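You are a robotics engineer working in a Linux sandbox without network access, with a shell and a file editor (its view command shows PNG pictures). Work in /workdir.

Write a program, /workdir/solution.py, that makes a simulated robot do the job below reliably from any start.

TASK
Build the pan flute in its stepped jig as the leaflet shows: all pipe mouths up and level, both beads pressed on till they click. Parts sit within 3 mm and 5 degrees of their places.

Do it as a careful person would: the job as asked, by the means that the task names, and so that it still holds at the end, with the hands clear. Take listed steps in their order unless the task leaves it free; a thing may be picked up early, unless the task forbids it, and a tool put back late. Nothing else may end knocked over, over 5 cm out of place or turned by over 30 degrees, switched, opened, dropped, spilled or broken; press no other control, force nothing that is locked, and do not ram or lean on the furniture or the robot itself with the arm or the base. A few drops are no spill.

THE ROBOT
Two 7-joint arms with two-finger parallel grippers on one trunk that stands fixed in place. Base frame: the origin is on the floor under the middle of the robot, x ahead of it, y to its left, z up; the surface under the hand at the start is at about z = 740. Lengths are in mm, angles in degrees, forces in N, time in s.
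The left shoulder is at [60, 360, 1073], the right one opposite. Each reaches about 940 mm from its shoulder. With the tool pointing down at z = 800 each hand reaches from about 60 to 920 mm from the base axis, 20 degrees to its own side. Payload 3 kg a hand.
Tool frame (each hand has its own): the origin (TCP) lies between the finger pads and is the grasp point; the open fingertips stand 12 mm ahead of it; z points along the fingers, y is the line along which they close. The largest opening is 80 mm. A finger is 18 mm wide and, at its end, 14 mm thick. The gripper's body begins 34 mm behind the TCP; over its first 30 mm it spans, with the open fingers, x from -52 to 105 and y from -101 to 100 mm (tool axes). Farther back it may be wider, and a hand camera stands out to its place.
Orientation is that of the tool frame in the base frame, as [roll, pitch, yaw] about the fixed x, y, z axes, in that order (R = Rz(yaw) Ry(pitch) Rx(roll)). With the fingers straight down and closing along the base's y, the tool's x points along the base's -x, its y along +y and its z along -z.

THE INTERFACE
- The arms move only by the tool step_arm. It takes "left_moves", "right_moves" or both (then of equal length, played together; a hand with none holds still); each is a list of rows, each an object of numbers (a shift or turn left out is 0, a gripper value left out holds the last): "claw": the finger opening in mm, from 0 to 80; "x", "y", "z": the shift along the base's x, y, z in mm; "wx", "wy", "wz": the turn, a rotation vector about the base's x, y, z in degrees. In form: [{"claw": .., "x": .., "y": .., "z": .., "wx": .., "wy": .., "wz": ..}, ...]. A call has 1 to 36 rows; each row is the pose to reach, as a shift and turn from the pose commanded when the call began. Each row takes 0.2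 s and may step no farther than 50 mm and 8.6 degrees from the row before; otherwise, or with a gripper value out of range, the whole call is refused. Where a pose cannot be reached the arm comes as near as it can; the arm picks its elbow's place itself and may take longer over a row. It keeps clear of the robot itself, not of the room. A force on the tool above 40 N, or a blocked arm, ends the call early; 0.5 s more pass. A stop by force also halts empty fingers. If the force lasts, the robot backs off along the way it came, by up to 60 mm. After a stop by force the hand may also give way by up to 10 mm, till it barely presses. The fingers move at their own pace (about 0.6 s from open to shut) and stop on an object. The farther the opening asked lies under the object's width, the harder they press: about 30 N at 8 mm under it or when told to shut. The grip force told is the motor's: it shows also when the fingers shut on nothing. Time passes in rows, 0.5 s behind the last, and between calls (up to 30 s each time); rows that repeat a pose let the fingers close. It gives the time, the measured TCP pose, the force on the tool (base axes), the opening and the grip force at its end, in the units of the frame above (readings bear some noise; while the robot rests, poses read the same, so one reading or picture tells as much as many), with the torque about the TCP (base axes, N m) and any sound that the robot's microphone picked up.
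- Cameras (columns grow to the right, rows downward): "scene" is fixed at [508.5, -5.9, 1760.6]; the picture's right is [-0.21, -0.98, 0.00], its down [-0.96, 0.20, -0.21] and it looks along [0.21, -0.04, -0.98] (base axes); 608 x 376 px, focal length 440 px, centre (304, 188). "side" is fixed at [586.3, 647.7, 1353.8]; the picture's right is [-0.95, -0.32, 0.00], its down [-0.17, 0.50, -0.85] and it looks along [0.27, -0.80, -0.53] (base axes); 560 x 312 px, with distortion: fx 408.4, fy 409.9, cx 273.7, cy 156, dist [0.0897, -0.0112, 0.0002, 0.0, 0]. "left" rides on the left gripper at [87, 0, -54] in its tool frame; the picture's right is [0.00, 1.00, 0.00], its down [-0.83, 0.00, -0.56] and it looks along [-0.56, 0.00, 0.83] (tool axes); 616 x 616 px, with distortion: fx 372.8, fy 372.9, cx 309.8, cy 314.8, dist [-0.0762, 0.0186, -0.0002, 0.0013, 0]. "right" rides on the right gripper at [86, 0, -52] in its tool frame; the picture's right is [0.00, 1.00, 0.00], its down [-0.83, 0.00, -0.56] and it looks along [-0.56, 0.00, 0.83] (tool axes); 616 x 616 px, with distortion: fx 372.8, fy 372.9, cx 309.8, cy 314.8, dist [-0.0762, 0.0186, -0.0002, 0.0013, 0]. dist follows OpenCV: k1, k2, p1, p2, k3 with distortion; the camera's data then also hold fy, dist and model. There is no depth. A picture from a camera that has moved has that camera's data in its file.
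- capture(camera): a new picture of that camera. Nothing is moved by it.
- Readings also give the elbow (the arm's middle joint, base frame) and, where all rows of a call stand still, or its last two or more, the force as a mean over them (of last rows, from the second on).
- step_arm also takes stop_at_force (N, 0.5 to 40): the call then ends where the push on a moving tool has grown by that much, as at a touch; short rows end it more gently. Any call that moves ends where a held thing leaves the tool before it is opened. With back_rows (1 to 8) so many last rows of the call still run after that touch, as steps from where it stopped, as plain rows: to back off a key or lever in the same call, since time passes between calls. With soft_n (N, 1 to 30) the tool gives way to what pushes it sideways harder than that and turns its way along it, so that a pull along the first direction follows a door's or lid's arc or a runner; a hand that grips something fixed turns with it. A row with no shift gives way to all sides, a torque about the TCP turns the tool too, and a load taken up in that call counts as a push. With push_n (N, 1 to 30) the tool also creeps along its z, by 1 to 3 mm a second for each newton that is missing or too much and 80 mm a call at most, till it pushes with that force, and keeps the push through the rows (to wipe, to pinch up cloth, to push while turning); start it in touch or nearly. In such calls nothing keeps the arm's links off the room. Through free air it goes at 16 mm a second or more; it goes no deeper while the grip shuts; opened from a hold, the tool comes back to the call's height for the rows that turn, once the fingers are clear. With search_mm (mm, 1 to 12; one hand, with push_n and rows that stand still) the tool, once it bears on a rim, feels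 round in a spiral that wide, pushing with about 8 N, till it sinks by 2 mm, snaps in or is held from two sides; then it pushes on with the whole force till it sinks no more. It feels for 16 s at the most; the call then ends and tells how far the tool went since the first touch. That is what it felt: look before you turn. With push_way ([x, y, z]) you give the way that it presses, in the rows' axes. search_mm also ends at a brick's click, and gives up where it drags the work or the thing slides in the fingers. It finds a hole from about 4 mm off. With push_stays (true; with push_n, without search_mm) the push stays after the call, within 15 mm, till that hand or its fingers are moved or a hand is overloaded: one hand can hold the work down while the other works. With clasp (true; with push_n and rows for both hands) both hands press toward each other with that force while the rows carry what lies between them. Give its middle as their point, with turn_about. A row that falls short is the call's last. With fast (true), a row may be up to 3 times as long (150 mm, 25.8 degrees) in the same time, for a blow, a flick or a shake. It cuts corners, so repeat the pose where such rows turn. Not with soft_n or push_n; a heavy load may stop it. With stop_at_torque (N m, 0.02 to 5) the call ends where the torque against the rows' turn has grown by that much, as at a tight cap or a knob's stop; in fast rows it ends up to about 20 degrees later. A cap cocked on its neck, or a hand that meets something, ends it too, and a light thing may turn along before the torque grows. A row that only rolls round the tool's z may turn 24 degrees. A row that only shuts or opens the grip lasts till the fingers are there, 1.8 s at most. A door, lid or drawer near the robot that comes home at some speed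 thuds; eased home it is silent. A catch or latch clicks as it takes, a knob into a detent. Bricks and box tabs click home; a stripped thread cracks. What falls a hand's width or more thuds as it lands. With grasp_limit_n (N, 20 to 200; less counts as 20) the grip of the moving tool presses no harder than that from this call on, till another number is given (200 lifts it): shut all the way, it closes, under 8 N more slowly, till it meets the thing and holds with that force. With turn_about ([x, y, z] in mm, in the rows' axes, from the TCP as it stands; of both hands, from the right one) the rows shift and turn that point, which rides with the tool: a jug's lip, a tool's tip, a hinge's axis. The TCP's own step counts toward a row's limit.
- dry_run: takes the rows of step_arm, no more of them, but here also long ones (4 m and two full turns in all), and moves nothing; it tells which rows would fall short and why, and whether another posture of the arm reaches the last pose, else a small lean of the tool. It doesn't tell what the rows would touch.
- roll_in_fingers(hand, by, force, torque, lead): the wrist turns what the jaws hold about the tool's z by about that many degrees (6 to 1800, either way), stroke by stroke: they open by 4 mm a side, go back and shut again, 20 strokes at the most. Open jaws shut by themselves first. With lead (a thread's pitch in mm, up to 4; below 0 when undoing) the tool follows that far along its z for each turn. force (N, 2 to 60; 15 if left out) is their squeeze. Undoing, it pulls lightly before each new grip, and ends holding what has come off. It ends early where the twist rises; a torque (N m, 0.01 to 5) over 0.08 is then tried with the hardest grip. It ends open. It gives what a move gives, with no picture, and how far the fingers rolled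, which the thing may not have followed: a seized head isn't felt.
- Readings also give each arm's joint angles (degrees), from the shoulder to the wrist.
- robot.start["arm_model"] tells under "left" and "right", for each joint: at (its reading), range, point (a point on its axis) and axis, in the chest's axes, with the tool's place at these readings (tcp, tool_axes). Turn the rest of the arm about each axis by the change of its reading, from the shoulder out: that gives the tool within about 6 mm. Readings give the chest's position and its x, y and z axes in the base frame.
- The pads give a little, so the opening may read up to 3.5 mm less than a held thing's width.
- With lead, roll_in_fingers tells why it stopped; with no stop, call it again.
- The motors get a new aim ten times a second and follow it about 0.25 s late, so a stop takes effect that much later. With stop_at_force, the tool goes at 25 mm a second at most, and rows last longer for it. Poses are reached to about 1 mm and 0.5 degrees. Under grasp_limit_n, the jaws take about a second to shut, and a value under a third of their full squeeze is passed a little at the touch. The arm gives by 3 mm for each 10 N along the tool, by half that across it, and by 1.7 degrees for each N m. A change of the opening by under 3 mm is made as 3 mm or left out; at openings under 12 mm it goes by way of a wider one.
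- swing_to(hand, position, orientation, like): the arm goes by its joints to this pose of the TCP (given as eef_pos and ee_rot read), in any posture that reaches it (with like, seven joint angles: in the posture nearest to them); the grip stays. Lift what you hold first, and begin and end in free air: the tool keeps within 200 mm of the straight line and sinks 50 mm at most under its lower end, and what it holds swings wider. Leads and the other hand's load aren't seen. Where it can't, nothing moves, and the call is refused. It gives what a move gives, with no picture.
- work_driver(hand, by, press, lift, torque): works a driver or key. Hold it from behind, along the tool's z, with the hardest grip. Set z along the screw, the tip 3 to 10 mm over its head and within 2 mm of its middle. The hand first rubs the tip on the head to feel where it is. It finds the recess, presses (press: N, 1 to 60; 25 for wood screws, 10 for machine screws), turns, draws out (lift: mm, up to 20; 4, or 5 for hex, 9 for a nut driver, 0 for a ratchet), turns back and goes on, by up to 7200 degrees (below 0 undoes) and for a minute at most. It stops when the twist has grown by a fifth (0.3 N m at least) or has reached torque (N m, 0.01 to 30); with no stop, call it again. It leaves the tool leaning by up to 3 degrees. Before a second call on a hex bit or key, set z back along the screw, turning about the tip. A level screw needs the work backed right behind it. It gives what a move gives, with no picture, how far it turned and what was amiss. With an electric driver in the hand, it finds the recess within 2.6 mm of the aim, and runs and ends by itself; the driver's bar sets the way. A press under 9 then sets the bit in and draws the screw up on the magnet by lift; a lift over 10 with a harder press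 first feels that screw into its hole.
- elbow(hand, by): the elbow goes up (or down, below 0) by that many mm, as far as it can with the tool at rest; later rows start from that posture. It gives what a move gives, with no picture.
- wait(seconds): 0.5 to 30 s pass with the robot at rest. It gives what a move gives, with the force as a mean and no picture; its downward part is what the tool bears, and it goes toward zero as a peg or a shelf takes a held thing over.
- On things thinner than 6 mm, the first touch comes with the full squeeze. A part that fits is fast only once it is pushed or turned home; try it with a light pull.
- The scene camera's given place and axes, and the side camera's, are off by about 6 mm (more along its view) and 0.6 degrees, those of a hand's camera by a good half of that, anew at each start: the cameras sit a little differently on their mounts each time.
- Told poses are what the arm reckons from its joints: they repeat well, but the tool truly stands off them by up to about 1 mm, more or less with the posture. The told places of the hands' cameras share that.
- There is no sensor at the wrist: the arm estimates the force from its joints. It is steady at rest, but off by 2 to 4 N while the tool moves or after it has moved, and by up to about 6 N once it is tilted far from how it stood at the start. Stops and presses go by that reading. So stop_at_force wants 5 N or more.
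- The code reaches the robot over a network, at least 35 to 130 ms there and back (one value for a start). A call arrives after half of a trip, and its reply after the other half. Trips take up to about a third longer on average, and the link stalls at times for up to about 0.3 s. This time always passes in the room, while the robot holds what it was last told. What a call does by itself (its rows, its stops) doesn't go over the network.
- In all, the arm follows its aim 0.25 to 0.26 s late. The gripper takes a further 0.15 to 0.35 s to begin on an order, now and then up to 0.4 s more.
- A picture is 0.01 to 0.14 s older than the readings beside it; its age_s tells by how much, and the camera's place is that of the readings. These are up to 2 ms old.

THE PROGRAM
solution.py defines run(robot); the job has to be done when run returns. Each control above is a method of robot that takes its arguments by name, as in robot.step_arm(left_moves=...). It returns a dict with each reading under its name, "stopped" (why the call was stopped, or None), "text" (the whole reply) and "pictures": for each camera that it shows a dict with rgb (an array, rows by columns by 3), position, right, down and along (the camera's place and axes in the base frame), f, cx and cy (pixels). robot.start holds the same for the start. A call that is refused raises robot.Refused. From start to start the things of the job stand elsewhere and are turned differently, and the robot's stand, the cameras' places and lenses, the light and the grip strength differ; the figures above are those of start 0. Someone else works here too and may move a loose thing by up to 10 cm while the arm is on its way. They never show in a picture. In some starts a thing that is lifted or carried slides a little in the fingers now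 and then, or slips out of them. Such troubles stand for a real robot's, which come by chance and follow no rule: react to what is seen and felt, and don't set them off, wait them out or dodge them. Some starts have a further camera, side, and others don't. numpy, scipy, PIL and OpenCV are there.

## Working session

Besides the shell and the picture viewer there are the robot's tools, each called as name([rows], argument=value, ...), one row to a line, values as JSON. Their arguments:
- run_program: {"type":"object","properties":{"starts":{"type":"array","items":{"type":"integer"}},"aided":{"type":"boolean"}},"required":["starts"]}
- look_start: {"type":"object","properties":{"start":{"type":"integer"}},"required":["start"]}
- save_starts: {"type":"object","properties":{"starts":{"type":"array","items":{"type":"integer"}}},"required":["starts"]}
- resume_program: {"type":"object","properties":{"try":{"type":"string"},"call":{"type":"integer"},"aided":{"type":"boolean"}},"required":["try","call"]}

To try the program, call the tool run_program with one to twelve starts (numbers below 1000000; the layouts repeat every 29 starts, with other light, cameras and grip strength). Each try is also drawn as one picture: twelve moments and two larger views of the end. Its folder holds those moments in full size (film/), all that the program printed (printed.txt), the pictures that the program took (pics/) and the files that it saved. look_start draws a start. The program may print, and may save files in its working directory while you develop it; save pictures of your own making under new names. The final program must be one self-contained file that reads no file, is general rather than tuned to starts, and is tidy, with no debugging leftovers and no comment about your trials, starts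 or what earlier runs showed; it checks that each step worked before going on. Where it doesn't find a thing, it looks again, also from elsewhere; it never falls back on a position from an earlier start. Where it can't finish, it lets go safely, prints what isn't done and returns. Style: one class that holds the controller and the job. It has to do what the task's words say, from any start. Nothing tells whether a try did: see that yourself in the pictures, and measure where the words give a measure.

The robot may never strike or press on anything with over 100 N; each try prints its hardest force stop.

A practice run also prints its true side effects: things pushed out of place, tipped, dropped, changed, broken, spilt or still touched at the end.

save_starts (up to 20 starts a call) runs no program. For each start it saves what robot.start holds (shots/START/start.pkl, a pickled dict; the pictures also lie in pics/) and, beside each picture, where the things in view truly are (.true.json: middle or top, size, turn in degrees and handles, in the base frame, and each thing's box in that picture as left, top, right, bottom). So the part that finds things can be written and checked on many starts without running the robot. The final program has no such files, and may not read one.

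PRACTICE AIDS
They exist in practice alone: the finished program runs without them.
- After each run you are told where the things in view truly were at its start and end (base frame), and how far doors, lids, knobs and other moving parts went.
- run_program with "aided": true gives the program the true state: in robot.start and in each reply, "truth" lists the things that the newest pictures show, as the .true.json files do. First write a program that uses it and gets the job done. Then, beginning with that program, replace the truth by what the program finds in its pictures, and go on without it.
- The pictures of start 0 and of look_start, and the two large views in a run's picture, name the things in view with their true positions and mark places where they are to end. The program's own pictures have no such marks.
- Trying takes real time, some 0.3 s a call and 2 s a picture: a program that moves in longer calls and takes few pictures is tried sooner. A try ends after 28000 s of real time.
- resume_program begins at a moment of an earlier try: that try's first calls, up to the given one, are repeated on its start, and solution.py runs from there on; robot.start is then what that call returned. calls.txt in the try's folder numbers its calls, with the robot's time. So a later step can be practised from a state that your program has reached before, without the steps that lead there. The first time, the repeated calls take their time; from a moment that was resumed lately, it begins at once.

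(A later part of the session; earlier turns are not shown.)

```bash
cd /workdir; ls; ls dev dev/src; wc -l dev/src/*; ls runs 2>/dev/null | tail -20; cat dev/faults.txt; cat dev/hook.py
```

```text
dev
pics
runs
shots
solution.py
start0
v
dev:
__pycache__
ba.py
build.sh
cases.pkl
ck.py
crop.py
e1.py
ed.py
exp_drop.py
f.sh
faults.txt
flute.py
found.pkl
geo.py
grasps.pkl
hand.pkl
he4.npy
hook.py
lg.sh
lie_cols.pkl
lv.py
meas.py
meas2.py
mk_grasps.py
mk_hand.py
mont.py
old
r_bar.py
r_bead.py
r_pipe.py
refit.py
show.py
src
summ.py
summ.txt
surveys
t1.py
t_col.py
t_dense.py
t_drop.py
t_drop1.py
t_dry.py
t_foot.py
t_grasp.py
t_hand.py
t_inhand.py
t_lay.py
t_leaf.py
t_leaf2.py
t_lie.py
t_opt.py
t_plan.py
t_reach.py
t_search.py
t_slide.py
t_spot.py
t_survey.py
t_top.py
t_x.py
tl.py
two.sh
x_drift.py
x_hand.py
xlib.py
z.py

dev/src:
00_head.py
10_geometry.py
20_shapes.py
30_edges.py
40_search.py
50_arm.py
60_parts.py
70_job.py
   65 dev/src/00_head.py
  120 dev/src/10_geometry.py
  164 dev/src/20_shapes.py
  127 dev/src/30_edges.py
   79 dev/src/40_search.py
  220 dev/src/50_arm.py
  159 dev/src/60_parts.py
  704 dev/src/70_job.py
 1638 total
023_start273
023_start280
023_start283
023_start286
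024_start291
024_start295
024_start299
024_start300
024_start301
024_start311
024_start313
024_start314
024_start316
024_start318
025_start321
025_start325
025_start326
025_start332
025_start334
025_start335
"""Development logging, wrapped round the clean program."""
import numpy as np; np.set_printoptions(suppress=True)
import pickle, time, os, functools, traceback, numpy as np, cv2
def install(G):
    B=G['FluteBuilder']; LOG=[]; t0=time.time(); VIEWS=[]; G['VIEWS']=VIEWS
    f=open('log.txt','a')
    def log(*a):
        print(f'[{time.time()-t0:5.0f}]',*a,file=f,flush=True)
    G['log']=log
    tw=lambda T:np.array2string(G['to_twist'](T),precision=2,suppress_small=True,max_line_width=200)
    G['tw']=tw
    play=B.play
    def play2(self,arm,poses,claw=None,**o):
        try:
            F=G.get('FAULTS',{}); f=arm.held and F.get(arm.held.name)
            if f and not o and claw is None and len(poses)>1:
                f[0]-=1
                if f[0]<0:
                    del F[arm.held.name]; k=max(1,int(len(poses)*f[1])); play(self,arm,poses[:k]); poses=poses[k-1:]
                    for c in (arm.width+5,0): self.robot.step_arm(**{arm.name+'_moves':[dict(claw=float(c))]*3})
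                    print('DROPPED',arm.held.name,'at',self.pose(arm)[:3,3].round(),'t',self.readings['clock']); log('DROPPED',arm.held.name)
            r=play(self,arm,poses,claw,**o)
        except RuntimeError as ex:
            R=self.readings; h=arm.name; log(f'  play! {h[0]} n={len(poses)} t={R["clock"]} at',self.pose(arm)[:3,3].round(1),'F',R[h+'_wrist_force'],'gap',R[h+'_finger_gap'],{k:v for k,v in R.items() if not k.startswith(('left','right','chest')) and k not in('text','pictures','clock','truth')}); raise
        R=self.readings; h=arm.name; p=self.pose(arm); g=poses[-1]
        e=np.r_[p[:3,3]-g[:3,3],G['to_twist'](p@G['inverse'](g))[3:]]
        txt=R['text'].split('clock')[0].strip().replace('\n',' ')
        extra={k:v for k,v in R.items() if not k.startswith(('left','right','chest')) and k not in('text','stopped','pictures','clock','truth')}
        log(f'  play {h[0]} n={len(poses)} claw={claw} {o or ""} t={R["clock"]} at',p[:3,3].round(1),'err',e.round(1),'F',R[h+'_wrist_force'],'gap',R[h+'_finger_gap'],R[h+'_finger_force'],'q',np.round(R[h+'_joint angles']).astype(int),txt[:300],extra or '')
        return r
    B.play=play2
    look=B.look; inspect=B.inspect
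    def note(self,arm,v):
        if hasattr(v,'id'): return
        v.id=len(VIEWS)
        VIEWS.append(dict(rgb=v.rgb.astype(np.uint8),told=v.told,pose=v.pose,focal=v.focal,centre=v.centre,dist=v.dist,arm=arm.name,tool=self.pose(arm),gap=self.gap(arm),held=arm.held and arm.held.name,grip=arm.grip,truth=getattr(self.robot,'truth',None),
            things={t.name:t.pose for t in [self.jig,self.rack]+self.parts}))
        log(f'  look #{v.id}')
    def look2(self,arm):
        v=look(self,arm); note(self,arm,v); return v
    def inspect2(self,arm,v):
        note(self,arm,v); return inspect(self,arm,v)
    B.look=look2; B.inspect=inspect2
    fit=G['fit']; QUIET=[]; spot=B.spot
    def spot2(self,thing,views,*a):
        QUIET.append(1)
        try: r=spot(self,thing,views,*a)
        finally: QUIET.pop()
        if r: G['fit'](views,thing.shape,thing.pose,np.full(6,.01),self.solids(thing)); log('    lean',round(G['lean'](thing.pose)))
        return r
    B.spot=spot2
    def fit2(views,shape,guess,spread,others=(),pivot=np.eye(4)):
        t=time.time(); r=fit(views,shape,guess,spread,others,pivot)
        name=getattr(shape,'name','whole')
        if QUIET: return r
        log(f'    fit {name} {[getattr(v,"id","s") for v in views]} sup {r.support:.2f} n {r.count} at',r.pose[:3,3].round(1),round(G['heading'](r.pose),1),'d',tw(G['inverse'](guess@pivot)@r.pose@pivot),f'{time.time()-t:.1f}s')
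        for v in views:
            if hasattr(v,'id') and r.count:
                e=G['edge_evidence'](v,shape,r.pose,pivot,list(others),np.zeros(6))
                if e is not None: VIEWS[v.id].setdefault('fits',[]).append((name,r.pose,r.support,e.pixels.astype(np.float32),(e.strength*(abs(e.offset)<1.2)).max(1)>.15))
        return r
    G['fit']=fit2
    def show(a):
        if isinstance(a,list) and len(a)>8 and hasattr(a[0],'rolls'): return f'{len(a)}holds'
        if hasattr(a,'name'): return a.name
        if isinstance(a,np.ndarray): return str((a[:3,3] if a.shape==(4,4) else a).round(1)) if a.size<=16 else '[..]'
        if isinstance(a,(list,tuple)): return '['+','.join(show(x) for x in a[:8])+']'
        if hasattr(a,'id'): return f'#{a.id}'
        return str(a)[:60]
    skip=('play','listen','look','pose','gap','solids','glide','rise','set_gap','__init__','load','seat_of','seated','hands','on_table','plan_stroke','plan_push','effort','onward_cost','attempt','use','descend','advance','possible')
    for n,m in list(vars(B).items()):
        if callable(m) and n not in skip and not isinstance(m,staticmethod):
            def w(self,*a,_m=m,_n=n,**k):
                if _n=='plan' and len(a)>4: return _m(self,*a,**k)
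                log(_n,*[show(x) for x in a]); t=time.time()
                try: r=_m(self,*a,**k)
                except RuntimeError as e: log(_n,'RAISED',e); raise
                if r is not None: log(_n,'->',show(r),f'{time.time()-t:.1f}s')
                return r
            setattr(B,n,w)
    import types
    class Counting:
        def __init__(s,r,start,n): s.r=r; s.start=start; s.n=n; s.Refused=r.Refused
        def __getattr__(s,k):
            m=getattr(s.r,k)
            def call(*a,**kw):
                s.n+=1; r=m(*a,**kw); s.truth=r.get('truth') if isinstance(r,dict) else None
                if k=='capture' and r.get('truth'): log('    TRUE',*[f"{t['name'][-4:]}{t['size'][2]:.0f}:{t['centre']}/{t.get('tilt')}".replace('.0','').replace(' ','') for t in r['truth'] if 'bead' in t['name'] or ('flute' in t['name'] and t.get('tilt'))])
                return r
            return call
    TK=('pose','done','lost','seat','misses','shut_in','clicked'); AK=('jig','mount','calibrated','parked','aim','grip','anchor','width','origin')
    def save(b,tag):
        st=dict(start=b.robot.start,n=b.robot.n,tag=tag,clock=b.readings['clock'],things=[{k:getattr(t,k) for k in TK if hasattr(t,k)} for t in [b.jig,b.rack]+b.parts],
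                own={k:getattr(b,k) for k in ('ground','bare','clicks')},
                leaflets=[l.pose for l in b.leaflets],arms=[dict({k:getattr(a,k) for k in AK if hasattr(a,k)},held=a.held and a.held.name) for a in b.arms],readings={k:v for k,v in b.readings.items() if k!='pictures'})
        st['start']={k:v for k,v in st['start'].items()}
        st['start']['pictures']={k:dict(v,rgb=np.zeros((8,8,3),np.uint8)) for k,v in st['start']['pictures'].items()}
        pickle.dump(st,open(f'ck_{b.robot.n:03d}.pkl','wb')); log('CHECKPOINT',b.robot.n,tag)
    for n in ('advance','seat','free_bead'):
        def w(self,*a,_m=getattr(B,n),_n=n):
            save(self,_n+' '+show(a[0])); return _m(self,*a)
        setattr(B,n,w)
    attempt=B.attempt
    def attempt2(self,step,*a):
        def st(*a):
            try: step(*a)
            except Exception as e:
                print(f'TROUBLE t={self.readings["clock"]:.0f} n={self.robot.n}',*[show(x) for x in a[:1]],':',e); log('TROUBLE',e); raise
        return attempt(self,st,*a)
    B.attempt=attempt2
    for n in ('seek','move_aside','topple','rake','press','empty_hand'):
        def w(self,*a,_m=getattr(B,n),_n=n):
            t=self.readings['clock']; r=_m(self,*a)
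            if r is not False: print(f'{_n} t={t:.0f}..{self.readings["clock"]:.0f}',*[show(x) for x in a])
            return r
        setattr(B,n,w)
    def restore(robot,st):
        b=B(Counting(robot,st['start'],st['n'])); b.readings=st['readings']; b.unseen=[]; vars(b).update(st['own'])
        for t,d in zip([b.jig,b.rack]+b.parts,st['things']): vars(t).update(d)
        for p in st['leaflets']:
            l=G['make_fixture']('leaflet',G['leaflet_shape'](),[0]); l.pose=p; l.lost=False; b.leaflets.append(l)
        for a,d in zip(b.arms,st['arms']): vars(a).update(d); a.held=next((p for p in b.parts if p.name==d['held']),None)
        b.survey=lambda rank:None; b.tag=st['tag']
        if not b.tag.startswith('free_bead'): b.free_bead=lambda bead:None
        return b
    G['restore']=restore
    def run(robot):
        if robot.start['clock']>1: b=restore(robot,pickle.load(open('/workdir/runs/'+open('/workdir/dev/resume.txt').read().strip(),'rb')))
        else: b=B(Counting(robot,robot.start,0)); b.tag=''
        for t in [b.jig,b.rack]+b.parts: t.shape.name=t.name
        if os.path.exists('/workdir/dev/faults.txt'):
            rng=np.random.default_rng(int(abs(b.readings['left_eef_pos'][0])*10+abs(b.readings['right_eef_pos'][1])*1000))
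            names=[p.name for p in b.parts]; pick=list(rng.choice(names[1:8],2,replace=False))+[rng.choice([names[0],names[8],names[9],names[10]])]
            G['FAULTS']={n:[int(rng.random()<.6),rng.uniform(.3,.9)] for n in pick}
        try:
            if os.path.exists('/workdir/dev/exp.py'): exec(open('/workdir/dev/exp.py').read(),G); G['experiment'](b)
            else:
                if b.tag.startswith('seat'): b.attempt(b.seat,b.hands()[0])
                b.build(); b.finish()
        except Exception as e: print('CRASH',repr(e)); log(traceback.format_exc())
        for a in b.arms: log('mount',a.name,tw(a.mount))
        print('real',round(time.time()-t0),'clock',b.readings['clock'],'clicks',b.clicks,'leaflets',len(b.leaflets))
        pickle.dump(dict(views=VIEWS,mount={a.name:a.mount for a in b.arms},jig=b.jig.pose),open('views.pkl','wb'))
    return run
```

```bash
cd /workdir; cat dev/src/70_job.py
```

```text
# ---------------------------------------------------------------- the controller and the job

class FluteBuilder:
    """Drives the two arms and builds the flute. A step that goes wrong raises RuntimeError."""

    def __init__(self, robot):
        self.robot, self.readings = robot, robot.start
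        self.arms = [make_arm(robot.start, name) for name in ('left', 'right')]
        for arm in self.arms:
            arm.aim = self.pose(arm)
            arm.camera = inverse(self.pose(arm)) @ make_view(robot.start['pictures'][arm.name]).pose
        self.jig = make_fixture('jig', jig_shape(), range(0, 360, 3))
        self.rack = make_fixture('rack', rack_shape(), range(0, 180, 3))
        self.parts, self.leaflets = make_parts(), []
        self.unseen = [box(250, 1400, -900, 900, TABLE, TABLE + 280)]
        self.ground = self.bare = self.trouble = None
        self.clicks = self.vain_searches = 0

    # ------------------------------------------------------------ what is known

    def pose(self, arm):
        angles = self.readings[f'{arm.name}_ee_rot']
        return frame(self.readings[f'{arm.name}_eef_pos'], Rotation.from_euler('xyz', angles, degrees=True).as_matrix())

    def gap(self, arm):
        return self.readings[f'{arm.name}_finger_gap']

    def listen(self, reply):
        """Counts the beads that click on, less those that pop off again. Hands the reply on."""
        heard = str(reply.get('heard'))
        self.clicks += heard.count('snap') - heard.count('pop')
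        return reply

    def solids(self, *without):
        """The solids of all things whose place is known, but for those named."""
        return [TRUNK] + [
            s for thing in [self.jig, self.rack] + self.leaflets + self.parts
            if not thing.lost and not any(thing is other for other in without) for s in moved(thing.shape.solids, thing.pose)]

    def load(self, arm):
        """Points on the held part, in the tool frame."""
        return place(arm.grip, skin(arm.held.shape.solids, 4.0)) if arm.held else None

    def seat_of(self, part):
        return self.jig.pose @ part.seat

    def seated(self, part):
        """Tells whether the part is in its place; a bead may still have to be pressed down."""
        away, angle = offset(part, part.pose, self.seat_of(part))
        if part.kind == 'bead':
            return np.hypot(*(part.pose - self.seat_of(part))[:2, 3]) < 2.5 and away < 6.5 and angle < 15
        return away < 2.5 and angle < 4

    def possible(self, part, pose, slack):
        """Tells whether the part can rest at this pose: on something, but not in the table, a fixture or its like."""
        if not part.kind:
            return all(np.linalg.norm((pose - leaflet.pose)[:3, 3]) > 250 for leaflet in self.leaflets) or part is self.rack
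        points = place(pose, skin(part.shape.solids, 12.0))
        height, spine = points[:, 2].min() - TABLE, place(pose, np.linspace(-0.9, 0.9, 15)[:, None] * part.span + part.shape.middle)
        under = points[points[:, 2] < TABLE + height + 4] - (slack + 2) * UP
        fixtures = self.solids(*self.parts, self.rack if part.kind == 'pipe' else None)
        twins = self.solids(self.jig, self.rack, part, *(other for other in self.parts if other.kind != part.kind))
        return (height > -slack and (height < slack + 2 or gap_to(self.solids(part, *self.parts[-2:]), under) < -1)
                and gap_to(fixtures, points) > -slack - 6 * (part.kind == 'pipe') and gap_to(twins, spine) > 2)

    def hands(self):
        """The arms, the one that is at work first."""
        return sorted(self.arms, key=lambda arm: (arm.parked, not arm.calibrated))

    # ------------------------------------------------------------ moving

    def play(self, arm, poses, claw=None, **options):
        """Runs the tool through the poses, one a row. With a force among the options, tells whether it stopped early."""
        for first in range(0, len(poses), 36):
            rows, batch = [], poses[first:first + 36]
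            for pose in batch:
                twist = np.r_[pose[:3, 3] - arm.aim[:3, 3], to_twist(pose @ inverse(arm.aim))[3:]]
                rows.append(dict(zip(('x', 'y', 'z', 'wx', 'wy', 'wz'), twist.tolist())))
            if claw is not None:
                rows[0]['claw'] = float(claw)
            self.readings = self.listen(self.robot.step_arm(**{f'{arm.name}_moves': rows}, **options))
            stopped, part = self.readings['stopped'], arm.held
            astray = stopped or 'push_n' in options or np.linalg.norm((self.pose(arm) - batch[-1])[:3, 3]) > 2.5
            arm.aim = self.pose(arm) if astray else batch[-1]
            if part:
                part.pose = self.pose(arm) @ arm.grip
                if self.gap(arm) < arm.width - 4.5 or 'left the tool' in str(stopped):
                    arm.held, part.lost = None, True
                    raise RuntimeError(f'the {part.name} slipped out of the fingers')
            if stopped and not options:
                raise RuntimeError(stopped)
            if stopped:
                return True
        return False

    def glide(self, arm, goal, speed=20.0, **options):
        """Moves the tool on a straight line, by speed mm a row."""
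        twist = to_twist(inverse(arm.aim) @ goal)
        count = int(max(np.linalg.norm(twist[:3]) / speed, np.linalg.norm(twist[3:]) / 4)) + 1
        return self.play(arm, [arm.aim @ from_twist(twist * (k + 1) / count) for k in range(count)], **options)

    def rise(self, arm, height, speed=12.0, **options):
        return self.glide(arm, shift(z=height + self.pose(arm)[2, 3] - arm.aim[2, 3]) @ arm.aim, speed, **options)

    def descend(self, arm, goal):
        """Lowers the tool from above to a pose at which it should touch nothing."""
        self.glide(arm, shift(z=arm.aim[2, 3] - goal[2, 3] - 10) @ goal)
        self.glide(arm, goal, 5, stop_at_force=8)
        if np.linalg.norm(self.pose(arm)[:3, 3] - goal[:3, 3]) > 2.5:
            raise RuntimeError('the hand met something on its way down')

    def set_gap(self, arm, gap):
        self.play(arm, [arm.aim] * 3, claw=gap)

    def travel(self, arm, goal, claw=None):
        """Takes the hand to the goal on a way that is clear of all known things."""
        arm.parked = False
        points = hand_skin(round(max(self.gap(arm), claw or 0))) + ((self.load(arm),) if arm.held else ())
        start = np.array(self.readings[f'{arm.name}_joint angles'])
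        path = route(arm, start, goal, np.concatenate(points), self.solids(arm.held) + self.unseen, 36 if arm.held else 46)
        if path is None:
            raise RuntimeError('no clear way for the hand')
        error = arm.aim[:3, 3] - chain(arm, start[None])[2][0, :3, 3]
        path[:, :3, 3] += np.linspace(1, 0, len(path))[:, None] * error
        self.play(arm, path, claw)
        if self.readings[f'{arm.name}_elbow'][2] < chain(arm, solve_joints(arm, goal)[0])[0][0, 3, 2] - 40:
            self.readings = self.listen(self.robot.elbow(hand=arm.name, by=300))
        miss = to_twist(inverse(self.pose(arm)) @ goal)
        arm.aim = self.pose(arm) @ from_twist(np.clip(miss, -SLACK, SLACK))
        if np.linalg.norm(miss[:3]) > 6 or np.linalg.norm(miss[3:]) > 2:
            raise RuntimeError('the hand fell short')

    def park(self, arm):
        if not arm.parked:
            side = np.sign(arm.points[0][1])
            self.travel(arm, shift(400, side * 500, 1190) @ tool_axes(side * 20))
            arm.parked = True

    def use(self, arm):
        """Clears the room for this arm, and has its camera calibrated."""
        self.park(self.arms[arm is self.arms[0]])
        if not arm.calibrated:
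            self.calibrate(arm)

    # ------------------------------------------------------------ seeing

    def look(self, arm):
        """A view from the hand's camera; it also serves to check on what the hand holds."""
        view = make_view(self.listen(self.robot.capture(camera=arm.name))['pictures'][arm.name])
        view.told = self.pose(arm) @ arm.camera
        view.pose = view.told @ arm.mount
        view.solids = swollen(moved(hand_solids(self.gap(arm))[:7], self.pose(arm)), 1.0)
        if arm.held:
            self.inspect(arm, view)
            view.solids += swollen(moved(arm.held.shape.solids, arm.held.pose), 1.0)
        return view

    def view_of(self, arm, point, distance, yaw, tilt, *without):
        """A view of the point from as near to the wanted side as the arm gets, if any; yaw 0 looks away from the shoulder."""
        aside = 0.4 * distance if arm.held else 0
        yaw, eye = yaw + bearing(point - arm.points[0]), place(arm.camera, (aside, -aside / 2, distance))
        options = [(y, t) for y in range(-180, 180, 15) for t in range(-40, 31, 10)]
        poses = np.array([frame(point) @ tool_axes(y, t) @ frame(-eye) for y, t in options])
        screens = self.solids(arm.held, *without)
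        costs = [abs(wrap(y - yaw)) / 20 + abs(t - tilt) / 12
                 + 15 * hidden(screens, np.array([point]), (pose @ arm.camera)[:3, 3])[0] for (y, t), pose in zip(options, poses)]
        _, best = cheapest(arm, poses, np.array(costs), 80, self.solids(arm.held) + self.unseen, load=self.load(arm))
        if best is None:
            return []
        self.travel(arm, poses[best], None if arm.held else 80)
        return [self.look(arm)]

    def calibrate(self, arm):
        """Looks at the jig from several sides to learn how the camera sits on the hand. Gives the views."""
        views, sightings, first = [], [], not any(a.calibrated for a in self.arms)
        known = self.jig.pose
        for yaw, tilt, distance in CALIBRATION_VIEWS:
            centre = place(self.jig.pose, (0, 0, 50))
            for view in self.view_of(arm, centre, distance, yaw, tilt, self.jig, *self.parts):
                views.append(view)
                guesses = [self.jig.pose]
                if first and not sightings:
                    guess = search([view], self.jig.rests, centre, 60, 3.0, [], 1)[0][2]
                    guesses = [guess, guess @ turn('z', 180)]
                found = max((fit([view], self.jig.shape, guess, (5, 5, 5, 0.5, 0.5, 1.5), self.solids(self.jig))
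                             for guess in guesses), key=lambda f: f.support)
                if found.support > 0.5 and found.count > 100:
                    sightings.append(SimpleNamespace(told=view.told, seen=inverse(view.pose) @ found.pose,
                                                     information=found.information))
                    spread = (30, 30, 0.4, 0.05, 0.05, 5) if first else (0.7, 0.7, 0.4, 0.05, 0.05, 0.1)
                    arm.mount, self.jig.pose = solve_mount(sightings, upright(found.pose if first else known), spread)
        if len(sightings) < 3:
            raise RuntimeError('the jig is not in sight')
        for view in views:
            view.pose = view.told @ arm.mount
        arm.calibrated, arm.jig = True, self.jig.pose
        return views

    def spot(self, thing, views, centre, radius, cell, tumbled=False):
        """Searches the views for the thing around the centre, and notes its pose if it is there.
        A thing that may have tumbled is looked for in all its rests, else only in its usual one."""
        others, least = self.solids(thing), 0.2 if thing.kind == 'pipe' else 0.3
        places = search(views, thing.rests if tumbled else thing.rests[:1], centre, radius, cell, others, 24) if views else []
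        places = [(score, rest, ground @ rest.pose) for score, rest, ground in places
                  if self.possible(thing, ground @ rest.pose, 8 + cell)]
        best = least
        for score, rest, guess in places[:8]:
            spread = (cell, 0.4, 0.1) if not tumbled else (cell, 2.5, 3) if rest.loose else (cell, 0.7, 0.6)
            for alike in [np.eye(4)] + thing.alike * tumbled if score > max(0.3, best) else ():
                found = refit(views, thing, guess @ alike, spread, others)
                colour = resemblance(views, rest.marks, found.pose @ inverse(rest.pose @ alike), others)
                merit = found.support * colour - 0.01 * spread[2]
                if (found.count >= 20 and found.support > 0.45 and colour > 1.4 * least and merit > best
                        and self.possible(thing, found.pose, 4 + cell / 2) and not wrong_way_round(views, thing, found.pose, others)):
                    best, thing.pose, thing.lost = merit, found.pose, False
        return best > least

    def survey(self, rank):
        """Finds the jig (at the scene camera's guess of this rank), the other things and the bare table."""
        for arm in self.arms:
            self.park(arm)
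        view = make_view(self.robot.capture(camera='scene')['pictures']['scene'])
        self.jig.pose, self.jig.lost = search([view], self.jig.rests, (650, 0), 400, 4.0, [], rank + 1)[rank][2], False
        views = self.calibrate(min(self.arms, key=lambda a: np.linalg.norm(a.points[0] - self.jig.pose[:3, 3])))
        centre, self.leaflets, yaws = self.jig.pose[:3, 3], [], range(0, 360, 4)
        for radius in (480, 750):
            leaflet = make_fixture('leaflet', leaflet_shape(), yaws)
            if self.spot(leaflet, views, centre, radius, 8.0):
                self.leaflets.append(leaflet)
                yaws = heading(leaflet.pose) + np.arange(-28, 29, 4)
        if not self.spot(self.rack, views, centre, 420, 4.0):
            self.seek(self.rack)
        for part in self.parts:
            self.spot(part, views, *((self.rack.pose[:3, 3], 100, 2.0) if part.kind == 'pipe' else (centre, 450, 3.0)))
        self.unseen, self.ground = [], table_grid(centre, 80, CELL)
        wood = cv2.medianBlur(colour_map(views, 'table', self.ground, self.solids()), 5) > 0.35
        self.bare = np.pad((wood | (distance_to(self.solids(), self.ground) < 25))[1:-1, 1:-1], 1)

    def seek(self, thing):
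        """Looks for a lost thing from several sides, where it was last and then all round the jig; then from near by."""
        arm, centre, views = self.hands()[0], self.jig.pose[:3, 3], []
        last = centre if thing.pose is None else upright(thing.pose)[:3, 3]
        tumbled = thing.kind is not None
        for point, distance, yaws in ((last, 340, (-50, 50)), (last, 340, (140, -140)), (centre, 480, (-60, 60)),
                                      (centre, 480, (150, -150, 0))):
            for yaw in yaws:
                views += self.view_of(arm, point + 30 * UP, distance, yaw + 40 * self.vain_searches, -20, self.jig)
            if self.spot(thing, views[-4:], point, distance - 100, 3.0, tumbled):
                point, distance = middle(thing), 280 if arm.held else 170 + max(thing.shape.solids[0].half)
                along = bearing(thing.pose[:3, 2]) - bearing(point - arm.points[0])
                lying = thing.kind == 'pipe' and abs(thing.pose[2, 2]) < 0.7
                sides = ((along + 25, 10), (along + 205, 10)) if lying else ((-70, -10), (70, -10))
< truncated lines 253-404 >
...lf.seat_of(part)] + [upright(frame(middle(part, pose)))] * int(lean(pose) > 30)
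            plan = self.plan(part, part.exact_holds, goals, part.entry, pose, bound)
        return plan.cost if plan else np.inf

    def free_places(self, part, stand):
        """Poses in which the part can rest so on bare table, and from which it is easy to go on."""
        free = self.bare & (distance_to(self.solids(part), self.ground + 8 * UP) > 0)
        room = cv2.distanceTransform(free.astype(np.uint8), cv2.DIST_L2, 5) * CELL
        reach = np.min([np.linalg.norm((self.ground - arm.points[0])[..., :2], axis=-1) for arm in self.arms], 0)
        handy = -np.linalg.norm(self.ground - self.jig.pose[:3, 3], axis=-1) / 10 - np.maximum(abs(reach - 540) - 130, 0) / 3
        yaws = heading(self.jig.pose) + np.arange(0, 360, 30 if part.kind == 'bar' or lean(stand) > 1 else 360)
        scores = []
        for yaw in yaws:
            cells = np.rint(place(turn('z', yaw) @ stand, skin(part.shape.solids, 20.0))[:, :2] / CELL).astype(int)
            least = np.min([np.roll(room, -cell, (0, 1)) for cell in np.unique(cells, axis=0)], 0)
            scores.append(np.where(least > 24, np.minimum(least, 70) + handy, -np.inf))
        scores, places, bound = np.array(scores), [], np.inf
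        while np.isfinite(scores.max()) and len(places) < (20 if bound < np.inf else 60):
            k, i, j = np.unravel_index(scores.argmax(), scores.shape)
            scores[k, np.linalg.norm(self.ground - self.ground[i, j], axis=-1) < 60] = -np.inf
            pose = frame(self.ground[i, j]) @ turn('z', yaws[k]) @ stand
            places.append((self.onward_cost(part, pose, bound), pose))
            bound = min(bound, places[-1][0] + 2)
        return np.array([pose for cost, pose in places if cost < bound])

    # ------------------------------------------------------------ handling

    def pick(self, part, plan):
        arm, width, planned = plan.arm, plan.hold.width, part.pose
        self.use(arm)
        part.misses.append(planned @ plan.approach)
        self.travel(arm, shift(z=HOVER) @ planned @ plan.approach, width + SPARE)
        if not self.confirm(part, self.look(arm)) or offset(part, part.pose, planned)[0] > 4:
            part.misses.pop()
            raise RuntimeError(f'the {part.name} is not where it was')
        part.lost = True
        self.descend(arm, part.pose @ plan.approach)
        self.confirm(part, self.look(arm), (1, 0.7, 0.4))
        self.set_gap(arm, 0)
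        if not -4 < self.gap(arm) - width < 2.5:
            part.lost = True
            self.set_gap(arm, max(self.gap(arm), width) + SPARE)
            raise RuntimeError(f'the fingers missed the {part.name}')
        part.misses.pop()
        grip = plan.roll @ inverse(self.pose(arm)) @ part.pose
        arm.anchor = arm.grip = shift(y=-(grip @ plan.approach @ inverse(plan.roll))[1, 3]) @ grip
        arm.held, arm.width, arm.origin, part.lost = part, width, part.pose, False
        self.rise(arm, HOVER)
        self.look(arm)
        if offset(part, arm.grip, grip)[0] > 5 and distance_to(moved(part.shape.solids, arm.grip), 5 * UP) > 0:
            self.set_down(arm, arm.origin)
            raise RuntimeError(f'the {part.name} slid to the very fingertips')

    def release(self, arm):
        """Lets go, lifts the hand and gives a view from there."""
        arm.held = None
        self.set_gap(arm, arm.width + SPARE)
        self.rise(arm, HOVER)
        return self.look(arm)

    def set_down(self, arm, places):
        """Lowers the held part at one of the places till it touches the table, and lets go."""
        part = arm.held
        tools = (np.reshape(places, (-1, 1, 4, 4)) @ part.turns @ inverse(arm.grip)).reshape(-1, 4, 4)
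        costs = slant(tools) + staleness(tools, part.misses) + np.linalg.norm(tools[:, :3, 0] - arm.aim[:3, 0], axis=1)
        _, best = cheapest(arm, shift(z=3) @ tools, costs, arm.width + SPARE, self.solids(part), [40 * UP])
        if best is None:
            raise RuntimeError(f'there is no place to set the {part.name} down')
        part.misses.append(tools[best])
        goal = tools[best] @ arm.grip
        self.travel(arm, shift(z=40) @ tools[best])
        with suppress(RuntimeError):
            self.look(arm)
        self.glide(arm, shift(z=36) @ goal @ inverse(arm.grip), 10)
        if not self.rise(arm, -60, 2.5, stop_at_force=6):
            raise RuntimeError('there is no table under the hand')
        part.misses.pop()
        part.pose = goal
        view = self.release(arm)
        part.lost = lean(goal) > 1 or not self.confirm(part, view, (2.5, 0.7, 0.4))

    def move_aside(self, part):
        """Moves the part to a free place, as nearly upright as the hands can. Tells whether they can at all."""
        if not self.plan(part, part.holds, grounded(part, part.pose), 0):
            return False
        for stand in part.stands[:1 + (lean(part.pose) > 20)]:
            places = self.free_places(part, stand)
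            plan = len(places) and self.plan(part, part.holds, places, 40)
            if plan:
                self.pick(part, plan)
                self.set_down(plan.arm, places)
                return True
        return False

    def push(self, plan):
        arm = plan.arm
        self.use(arm)
        self.travel(arm, shift(z=HOVER - 20) @ plan.tool, None if arm.held else 0)
        self.descend(arm, plan.tool)
        self.glide(arm, frame(plan.way) @ plan.tool, 5, stop_at_force=10)
        self.glide(arm, frame(-4 * unit(plan.way)) @ arm.aim)
        self.rise(arm, HOVER - 20)

    def topple(self, part):
        """Pushes over a bar that lies on its side. Tells whether it could."""
        plan = part.kind == 'bar' and lean(part.pose) > 50 and self.plan_topple(part, part.pose)
        if plan:
            part.lost = True
            self.push(plan)
        return bool(plan)

    def nudge(self, arm, part, toward):
        """Pushes a part by one short stroke and looks where it went. Tells whether this arm can do that."""
        step = (toward - middle(part)) * (1, 1, 0)
        step *= min(1, STROKE / np.linalg.norm(step))
        plan = self.plan_stroke(arm, part, part.pose, step)
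        if plan:
            self.push(plan)
            part.pose, part.lost = frame(step) @ part.pose, True
            if not self.confirm(part, self.look(arm), (5, 0.4, 0.1)) and not any(
                    self.confirm(part, view, (9, 0.4, 0.1)) for view in self.view_of(arm, middle(part), 280, 0, -10, part)):
                self.seek(part)
        return bool(plan)

    def rake(self, arm, part):
        """Pushes a part toward where it is easy to take. Tells whether this arm has moved it."""
        stops, strokes, plans = [], 0, 0
        while strokes < 40 and plans < 4 and (stops or self.effort(part, part.pose) > HARD - 2):
            if not stops:
                stops, plans = self.plan_raking(arm, part), plans + 1
            if not stops:
                break
            distances = np.linalg.norm((np.array(stops) - middle(part))[:, :2], axis=1)
            if distances[0] < (4 if len(stops) == 1 else 9) or distances.argmin() > 0:
                stops.pop(0)
            elif self.nudge(arm, part, stops[0]):
                strokes += 1
            else:
                stops = []
        return strokes > 0

    def press_home(self, arm, bead, clicks):
        """Pushes down on a bead, harder step by step, till there has been a click."""
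        for force in (18, 24, 30):
            if self.clicks == clicks:
                self.play(arm, [arm.aim] * 4, push_n=force, push_way=[0, 0, -1])
        bead.clicked = self.clicks > clicks

    def seat(self, arm):
        """Carries the held part to the jig, lowers it into its place and lets go."""
        part, solids, clicks = arm.held, self.solids(arm.held), self.clicks
        tools = self.seat_of(part) @ part.turns @ inverse(arm.grip)
        _, best = cheapest(arm, shift(z=1) @ tools, slant(tools), arm.width + SPARE - 1, solids, [part.entry * UP])
        if best is None:
            raise RuntimeError(f'the hand cannot seat the {part.name} with this grip')
        beside = np.array([frame(y * self.jig.pose[:3, 1] + (part.entry + 6) * UP) @ tools[best] for y in (-32, 32, 0)])
        self.travel(arm, beside[cheapest(arm, beside, np.array([0, 0, 5.0]), arm.width, solids)[1] or 0])
        views = []
        for attempt in range(3):
            for height in (part.entry + 4, part.entry - 3):
                views = views[:1] + [self.look(arm)]
                self.sight_jig(arm, views)
                goal = self.seat_of(part) @ part.turns[best] @ inverse(arm.grip)
                if goal[2, 3] + height > arm.aim[2, 3] + 2:
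                    self.rise(arm, goal[2, 3] + height - arm.aim[2, 3])
                self.glide(arm, shift(z=height) @ goal, 10)
            self.glide(arm, shift(z=-4) @ goal, 4, stop_at_force=16)
            self.look(arm)
            if attempt and part.kind != 'pipe' and not self.seated(part):
                self.play(arm, [arm.aim] * 3, push_n=14, search_mm=4, push_way=[0, 0, -1])
                self.look(arm)
            if self.seated(part):
                break
            self.glide(arm, shift(z=part.entry + 4) @ goal, 10)
        else:
            raise RuntimeError(f'the {part.name} does not go into its place')
        if part.kind == 'bead':
            self.press_home(arm, part, clicks)
        self.check_seat(arm, part, self.release(arm))
        part.clicked = self.clicks > clicks

    def check_seat(self, arm, part, view):
        part.pose = self.seat_of(part)
        self.sight_jig(arm, [view])
        part.pose = self.seat_of(part)
        part.lost = (not self.confirm(part, view, (1.2, 1.2, 1.0)) or not self.seated(part)
                     or wrong_way_round([view], part, part.pose, self.solids(part)))

    def press(self, bead):
        """Presses a bead that sits on its peg with the shut fingertips."""
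        top, clicks = place(self.seat_of(bead), (0, 0, BEAD)), self.clicks
        plan = self.plan_push(self.hands(), bead, top, top[2] + 10, -10 * UP)
        if not plan:
            raise RuntimeError(f'no hand can press the {bead.name}')
        self.use(plan.arm)
        self.travel(plan.arm, shift(z=HOVER - 20) @ plan.tool, 0)
        self.descend(plan.arm, plan.tool)
        self.rise(plan.arm, -20, 2.5, stop_at_force=10)
        self.press_home(plan.arm, bead, clicks)
        home = self.pose(plan.arm)[2, 3] < plan.tool[2, 3] - 9.5
        self.rise(plan.arm, HOVER)
        bead.clicked = self.clicks > clicks or home
        self.check_seat(plan.arm, bead, self.look(plan.arm))

    # ------------------------------------------------------------ the job

    def attempt(self, step, *arguments):
        """Runs a step and tells whether it went well. If not, notes why and lifts the hands clear."""
        try:
            step(*arguments)
            return True
        except (RuntimeError, self.robot.Refused) as trouble:
            self.trouble = trouble
        for arm in self.arms:
            with suppress(RuntimeError, self.robot.Refused):
                if self.pose(arm)[2, 3] < TABLE + 200:
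                    self.rise(arm, max(HOVER, arm.held.entry + 10) if arm.held else HOVER)
        return False

    def free_bead(self, bead):
        """Moves a bead beforehand if the flute would be in the way of taking it, or notes that it is shut in."""
        late = self.effort(bead, bead.pose)
        if not (late > EASY and self.effort(bead, bead.pose, built=False) < late - 2 and self.move_aside(bead)):
            bead.shut_in = late > HARD

    def empty_hand(self, arm):
        """Sets the held part down on a free place, or else where it came from."""
        for stand in arm.held.stands + [None]:
            if arm.held:
                places = arm.origin if stand is None else self.free_places(arm.held, stand)
                if len(places):
                    self.attempt(self.set_down, arm, places)
        if arm.held:
            raise self.trouble

    def advance(self, part):
        """Takes the next step toward having the part in its place."""
        if self.hands()[0].held:
            self.empty_hand(self.hands()[0])
        elif part.lost:
            self.seek(part)
        elif not self.seated(part):
            self.fetch(part)
        elif part.kind == 'bead' and not part.clicked:
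            self.press(part)
        else:
            part.pose, part.done = self.seat_of(part), True

    def fetch(self, part):
        """Seats the part, or else brings it into a better position. On its way a pipe rakes out beads that are shut in."""
        shut_in = [bead for bead in self.parts if part.kind == 'pipe' and bead.shut_in and not bead.lost]
        high_holds = [hold for hold in part.holds if hold.pose[2, 3] > 2 * part.shape.middle[2] - 4]
        plan = (shut_in and self.plan(part, high_holds, self.seat_of(part), part.entry)
                or self.plan(part, part.exact_holds, self.seat_of(part), part.entry))
        if plan:
            self.pick(part, plan)
            for bead in shut_in:
                self.rake(plan.arm, bead)
                bead.shut_in = self.effort(bead, bead.pose) > HARD
            self.seat(plan.arm)
        elif not (self.topple(part) or self.move_aside(part) or any(self.rake(arm, part) for arm in self.hands())):
            part.lost = True
            raise RuntimeError(f'no hand can take the {part.name} from where it lies')

    def install(self, part):
        troubles = 0
        for _ in range(20):
            if not part.done and troubles < 6:
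                troubles += not self.attempt(self.advance, part)
        return part.done

    def build(self):
        if not any(self.attempt(self.survey, rank) for rank in (0, 0, 1, 2)):
            return
        for part in self.parts:
            if part.lost:
                self.attempt(self.seek, part)
        for part in self.parts:
            if part.kind == 'bead' and not part.lost:
                self.attempt(self.free_bead, part)
        first, second = self.parts[-2:]
        if all(map(self.install, self.parts[:-2])):
            if not (first.lost or second.lost) and (first.pose - second.pose)[:3, 3] @ self.jig.pose[:3, 0] > 0:
                first.seat, second.seat = second.seat, first.seat
            self.install(first)
            self.install(second)

    def finish(self):
        """Leaves the hands empty and clear, and tells what is not done."""
        for arm in self.hands():
            if arm.held:
                self.attempt(self.empty_hand, arm)
            self.attempt(self.park, arm)
        undone = [part.name for part in self.parts if not part.done]
        print(f"Not in place: {', '.join(undone)} ({self.trouble})." if undone else 'The pan flute is built.')


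def run(robot):
    builder = FluteBuilder(robot)
    builder.build()
    builder.finish()
```

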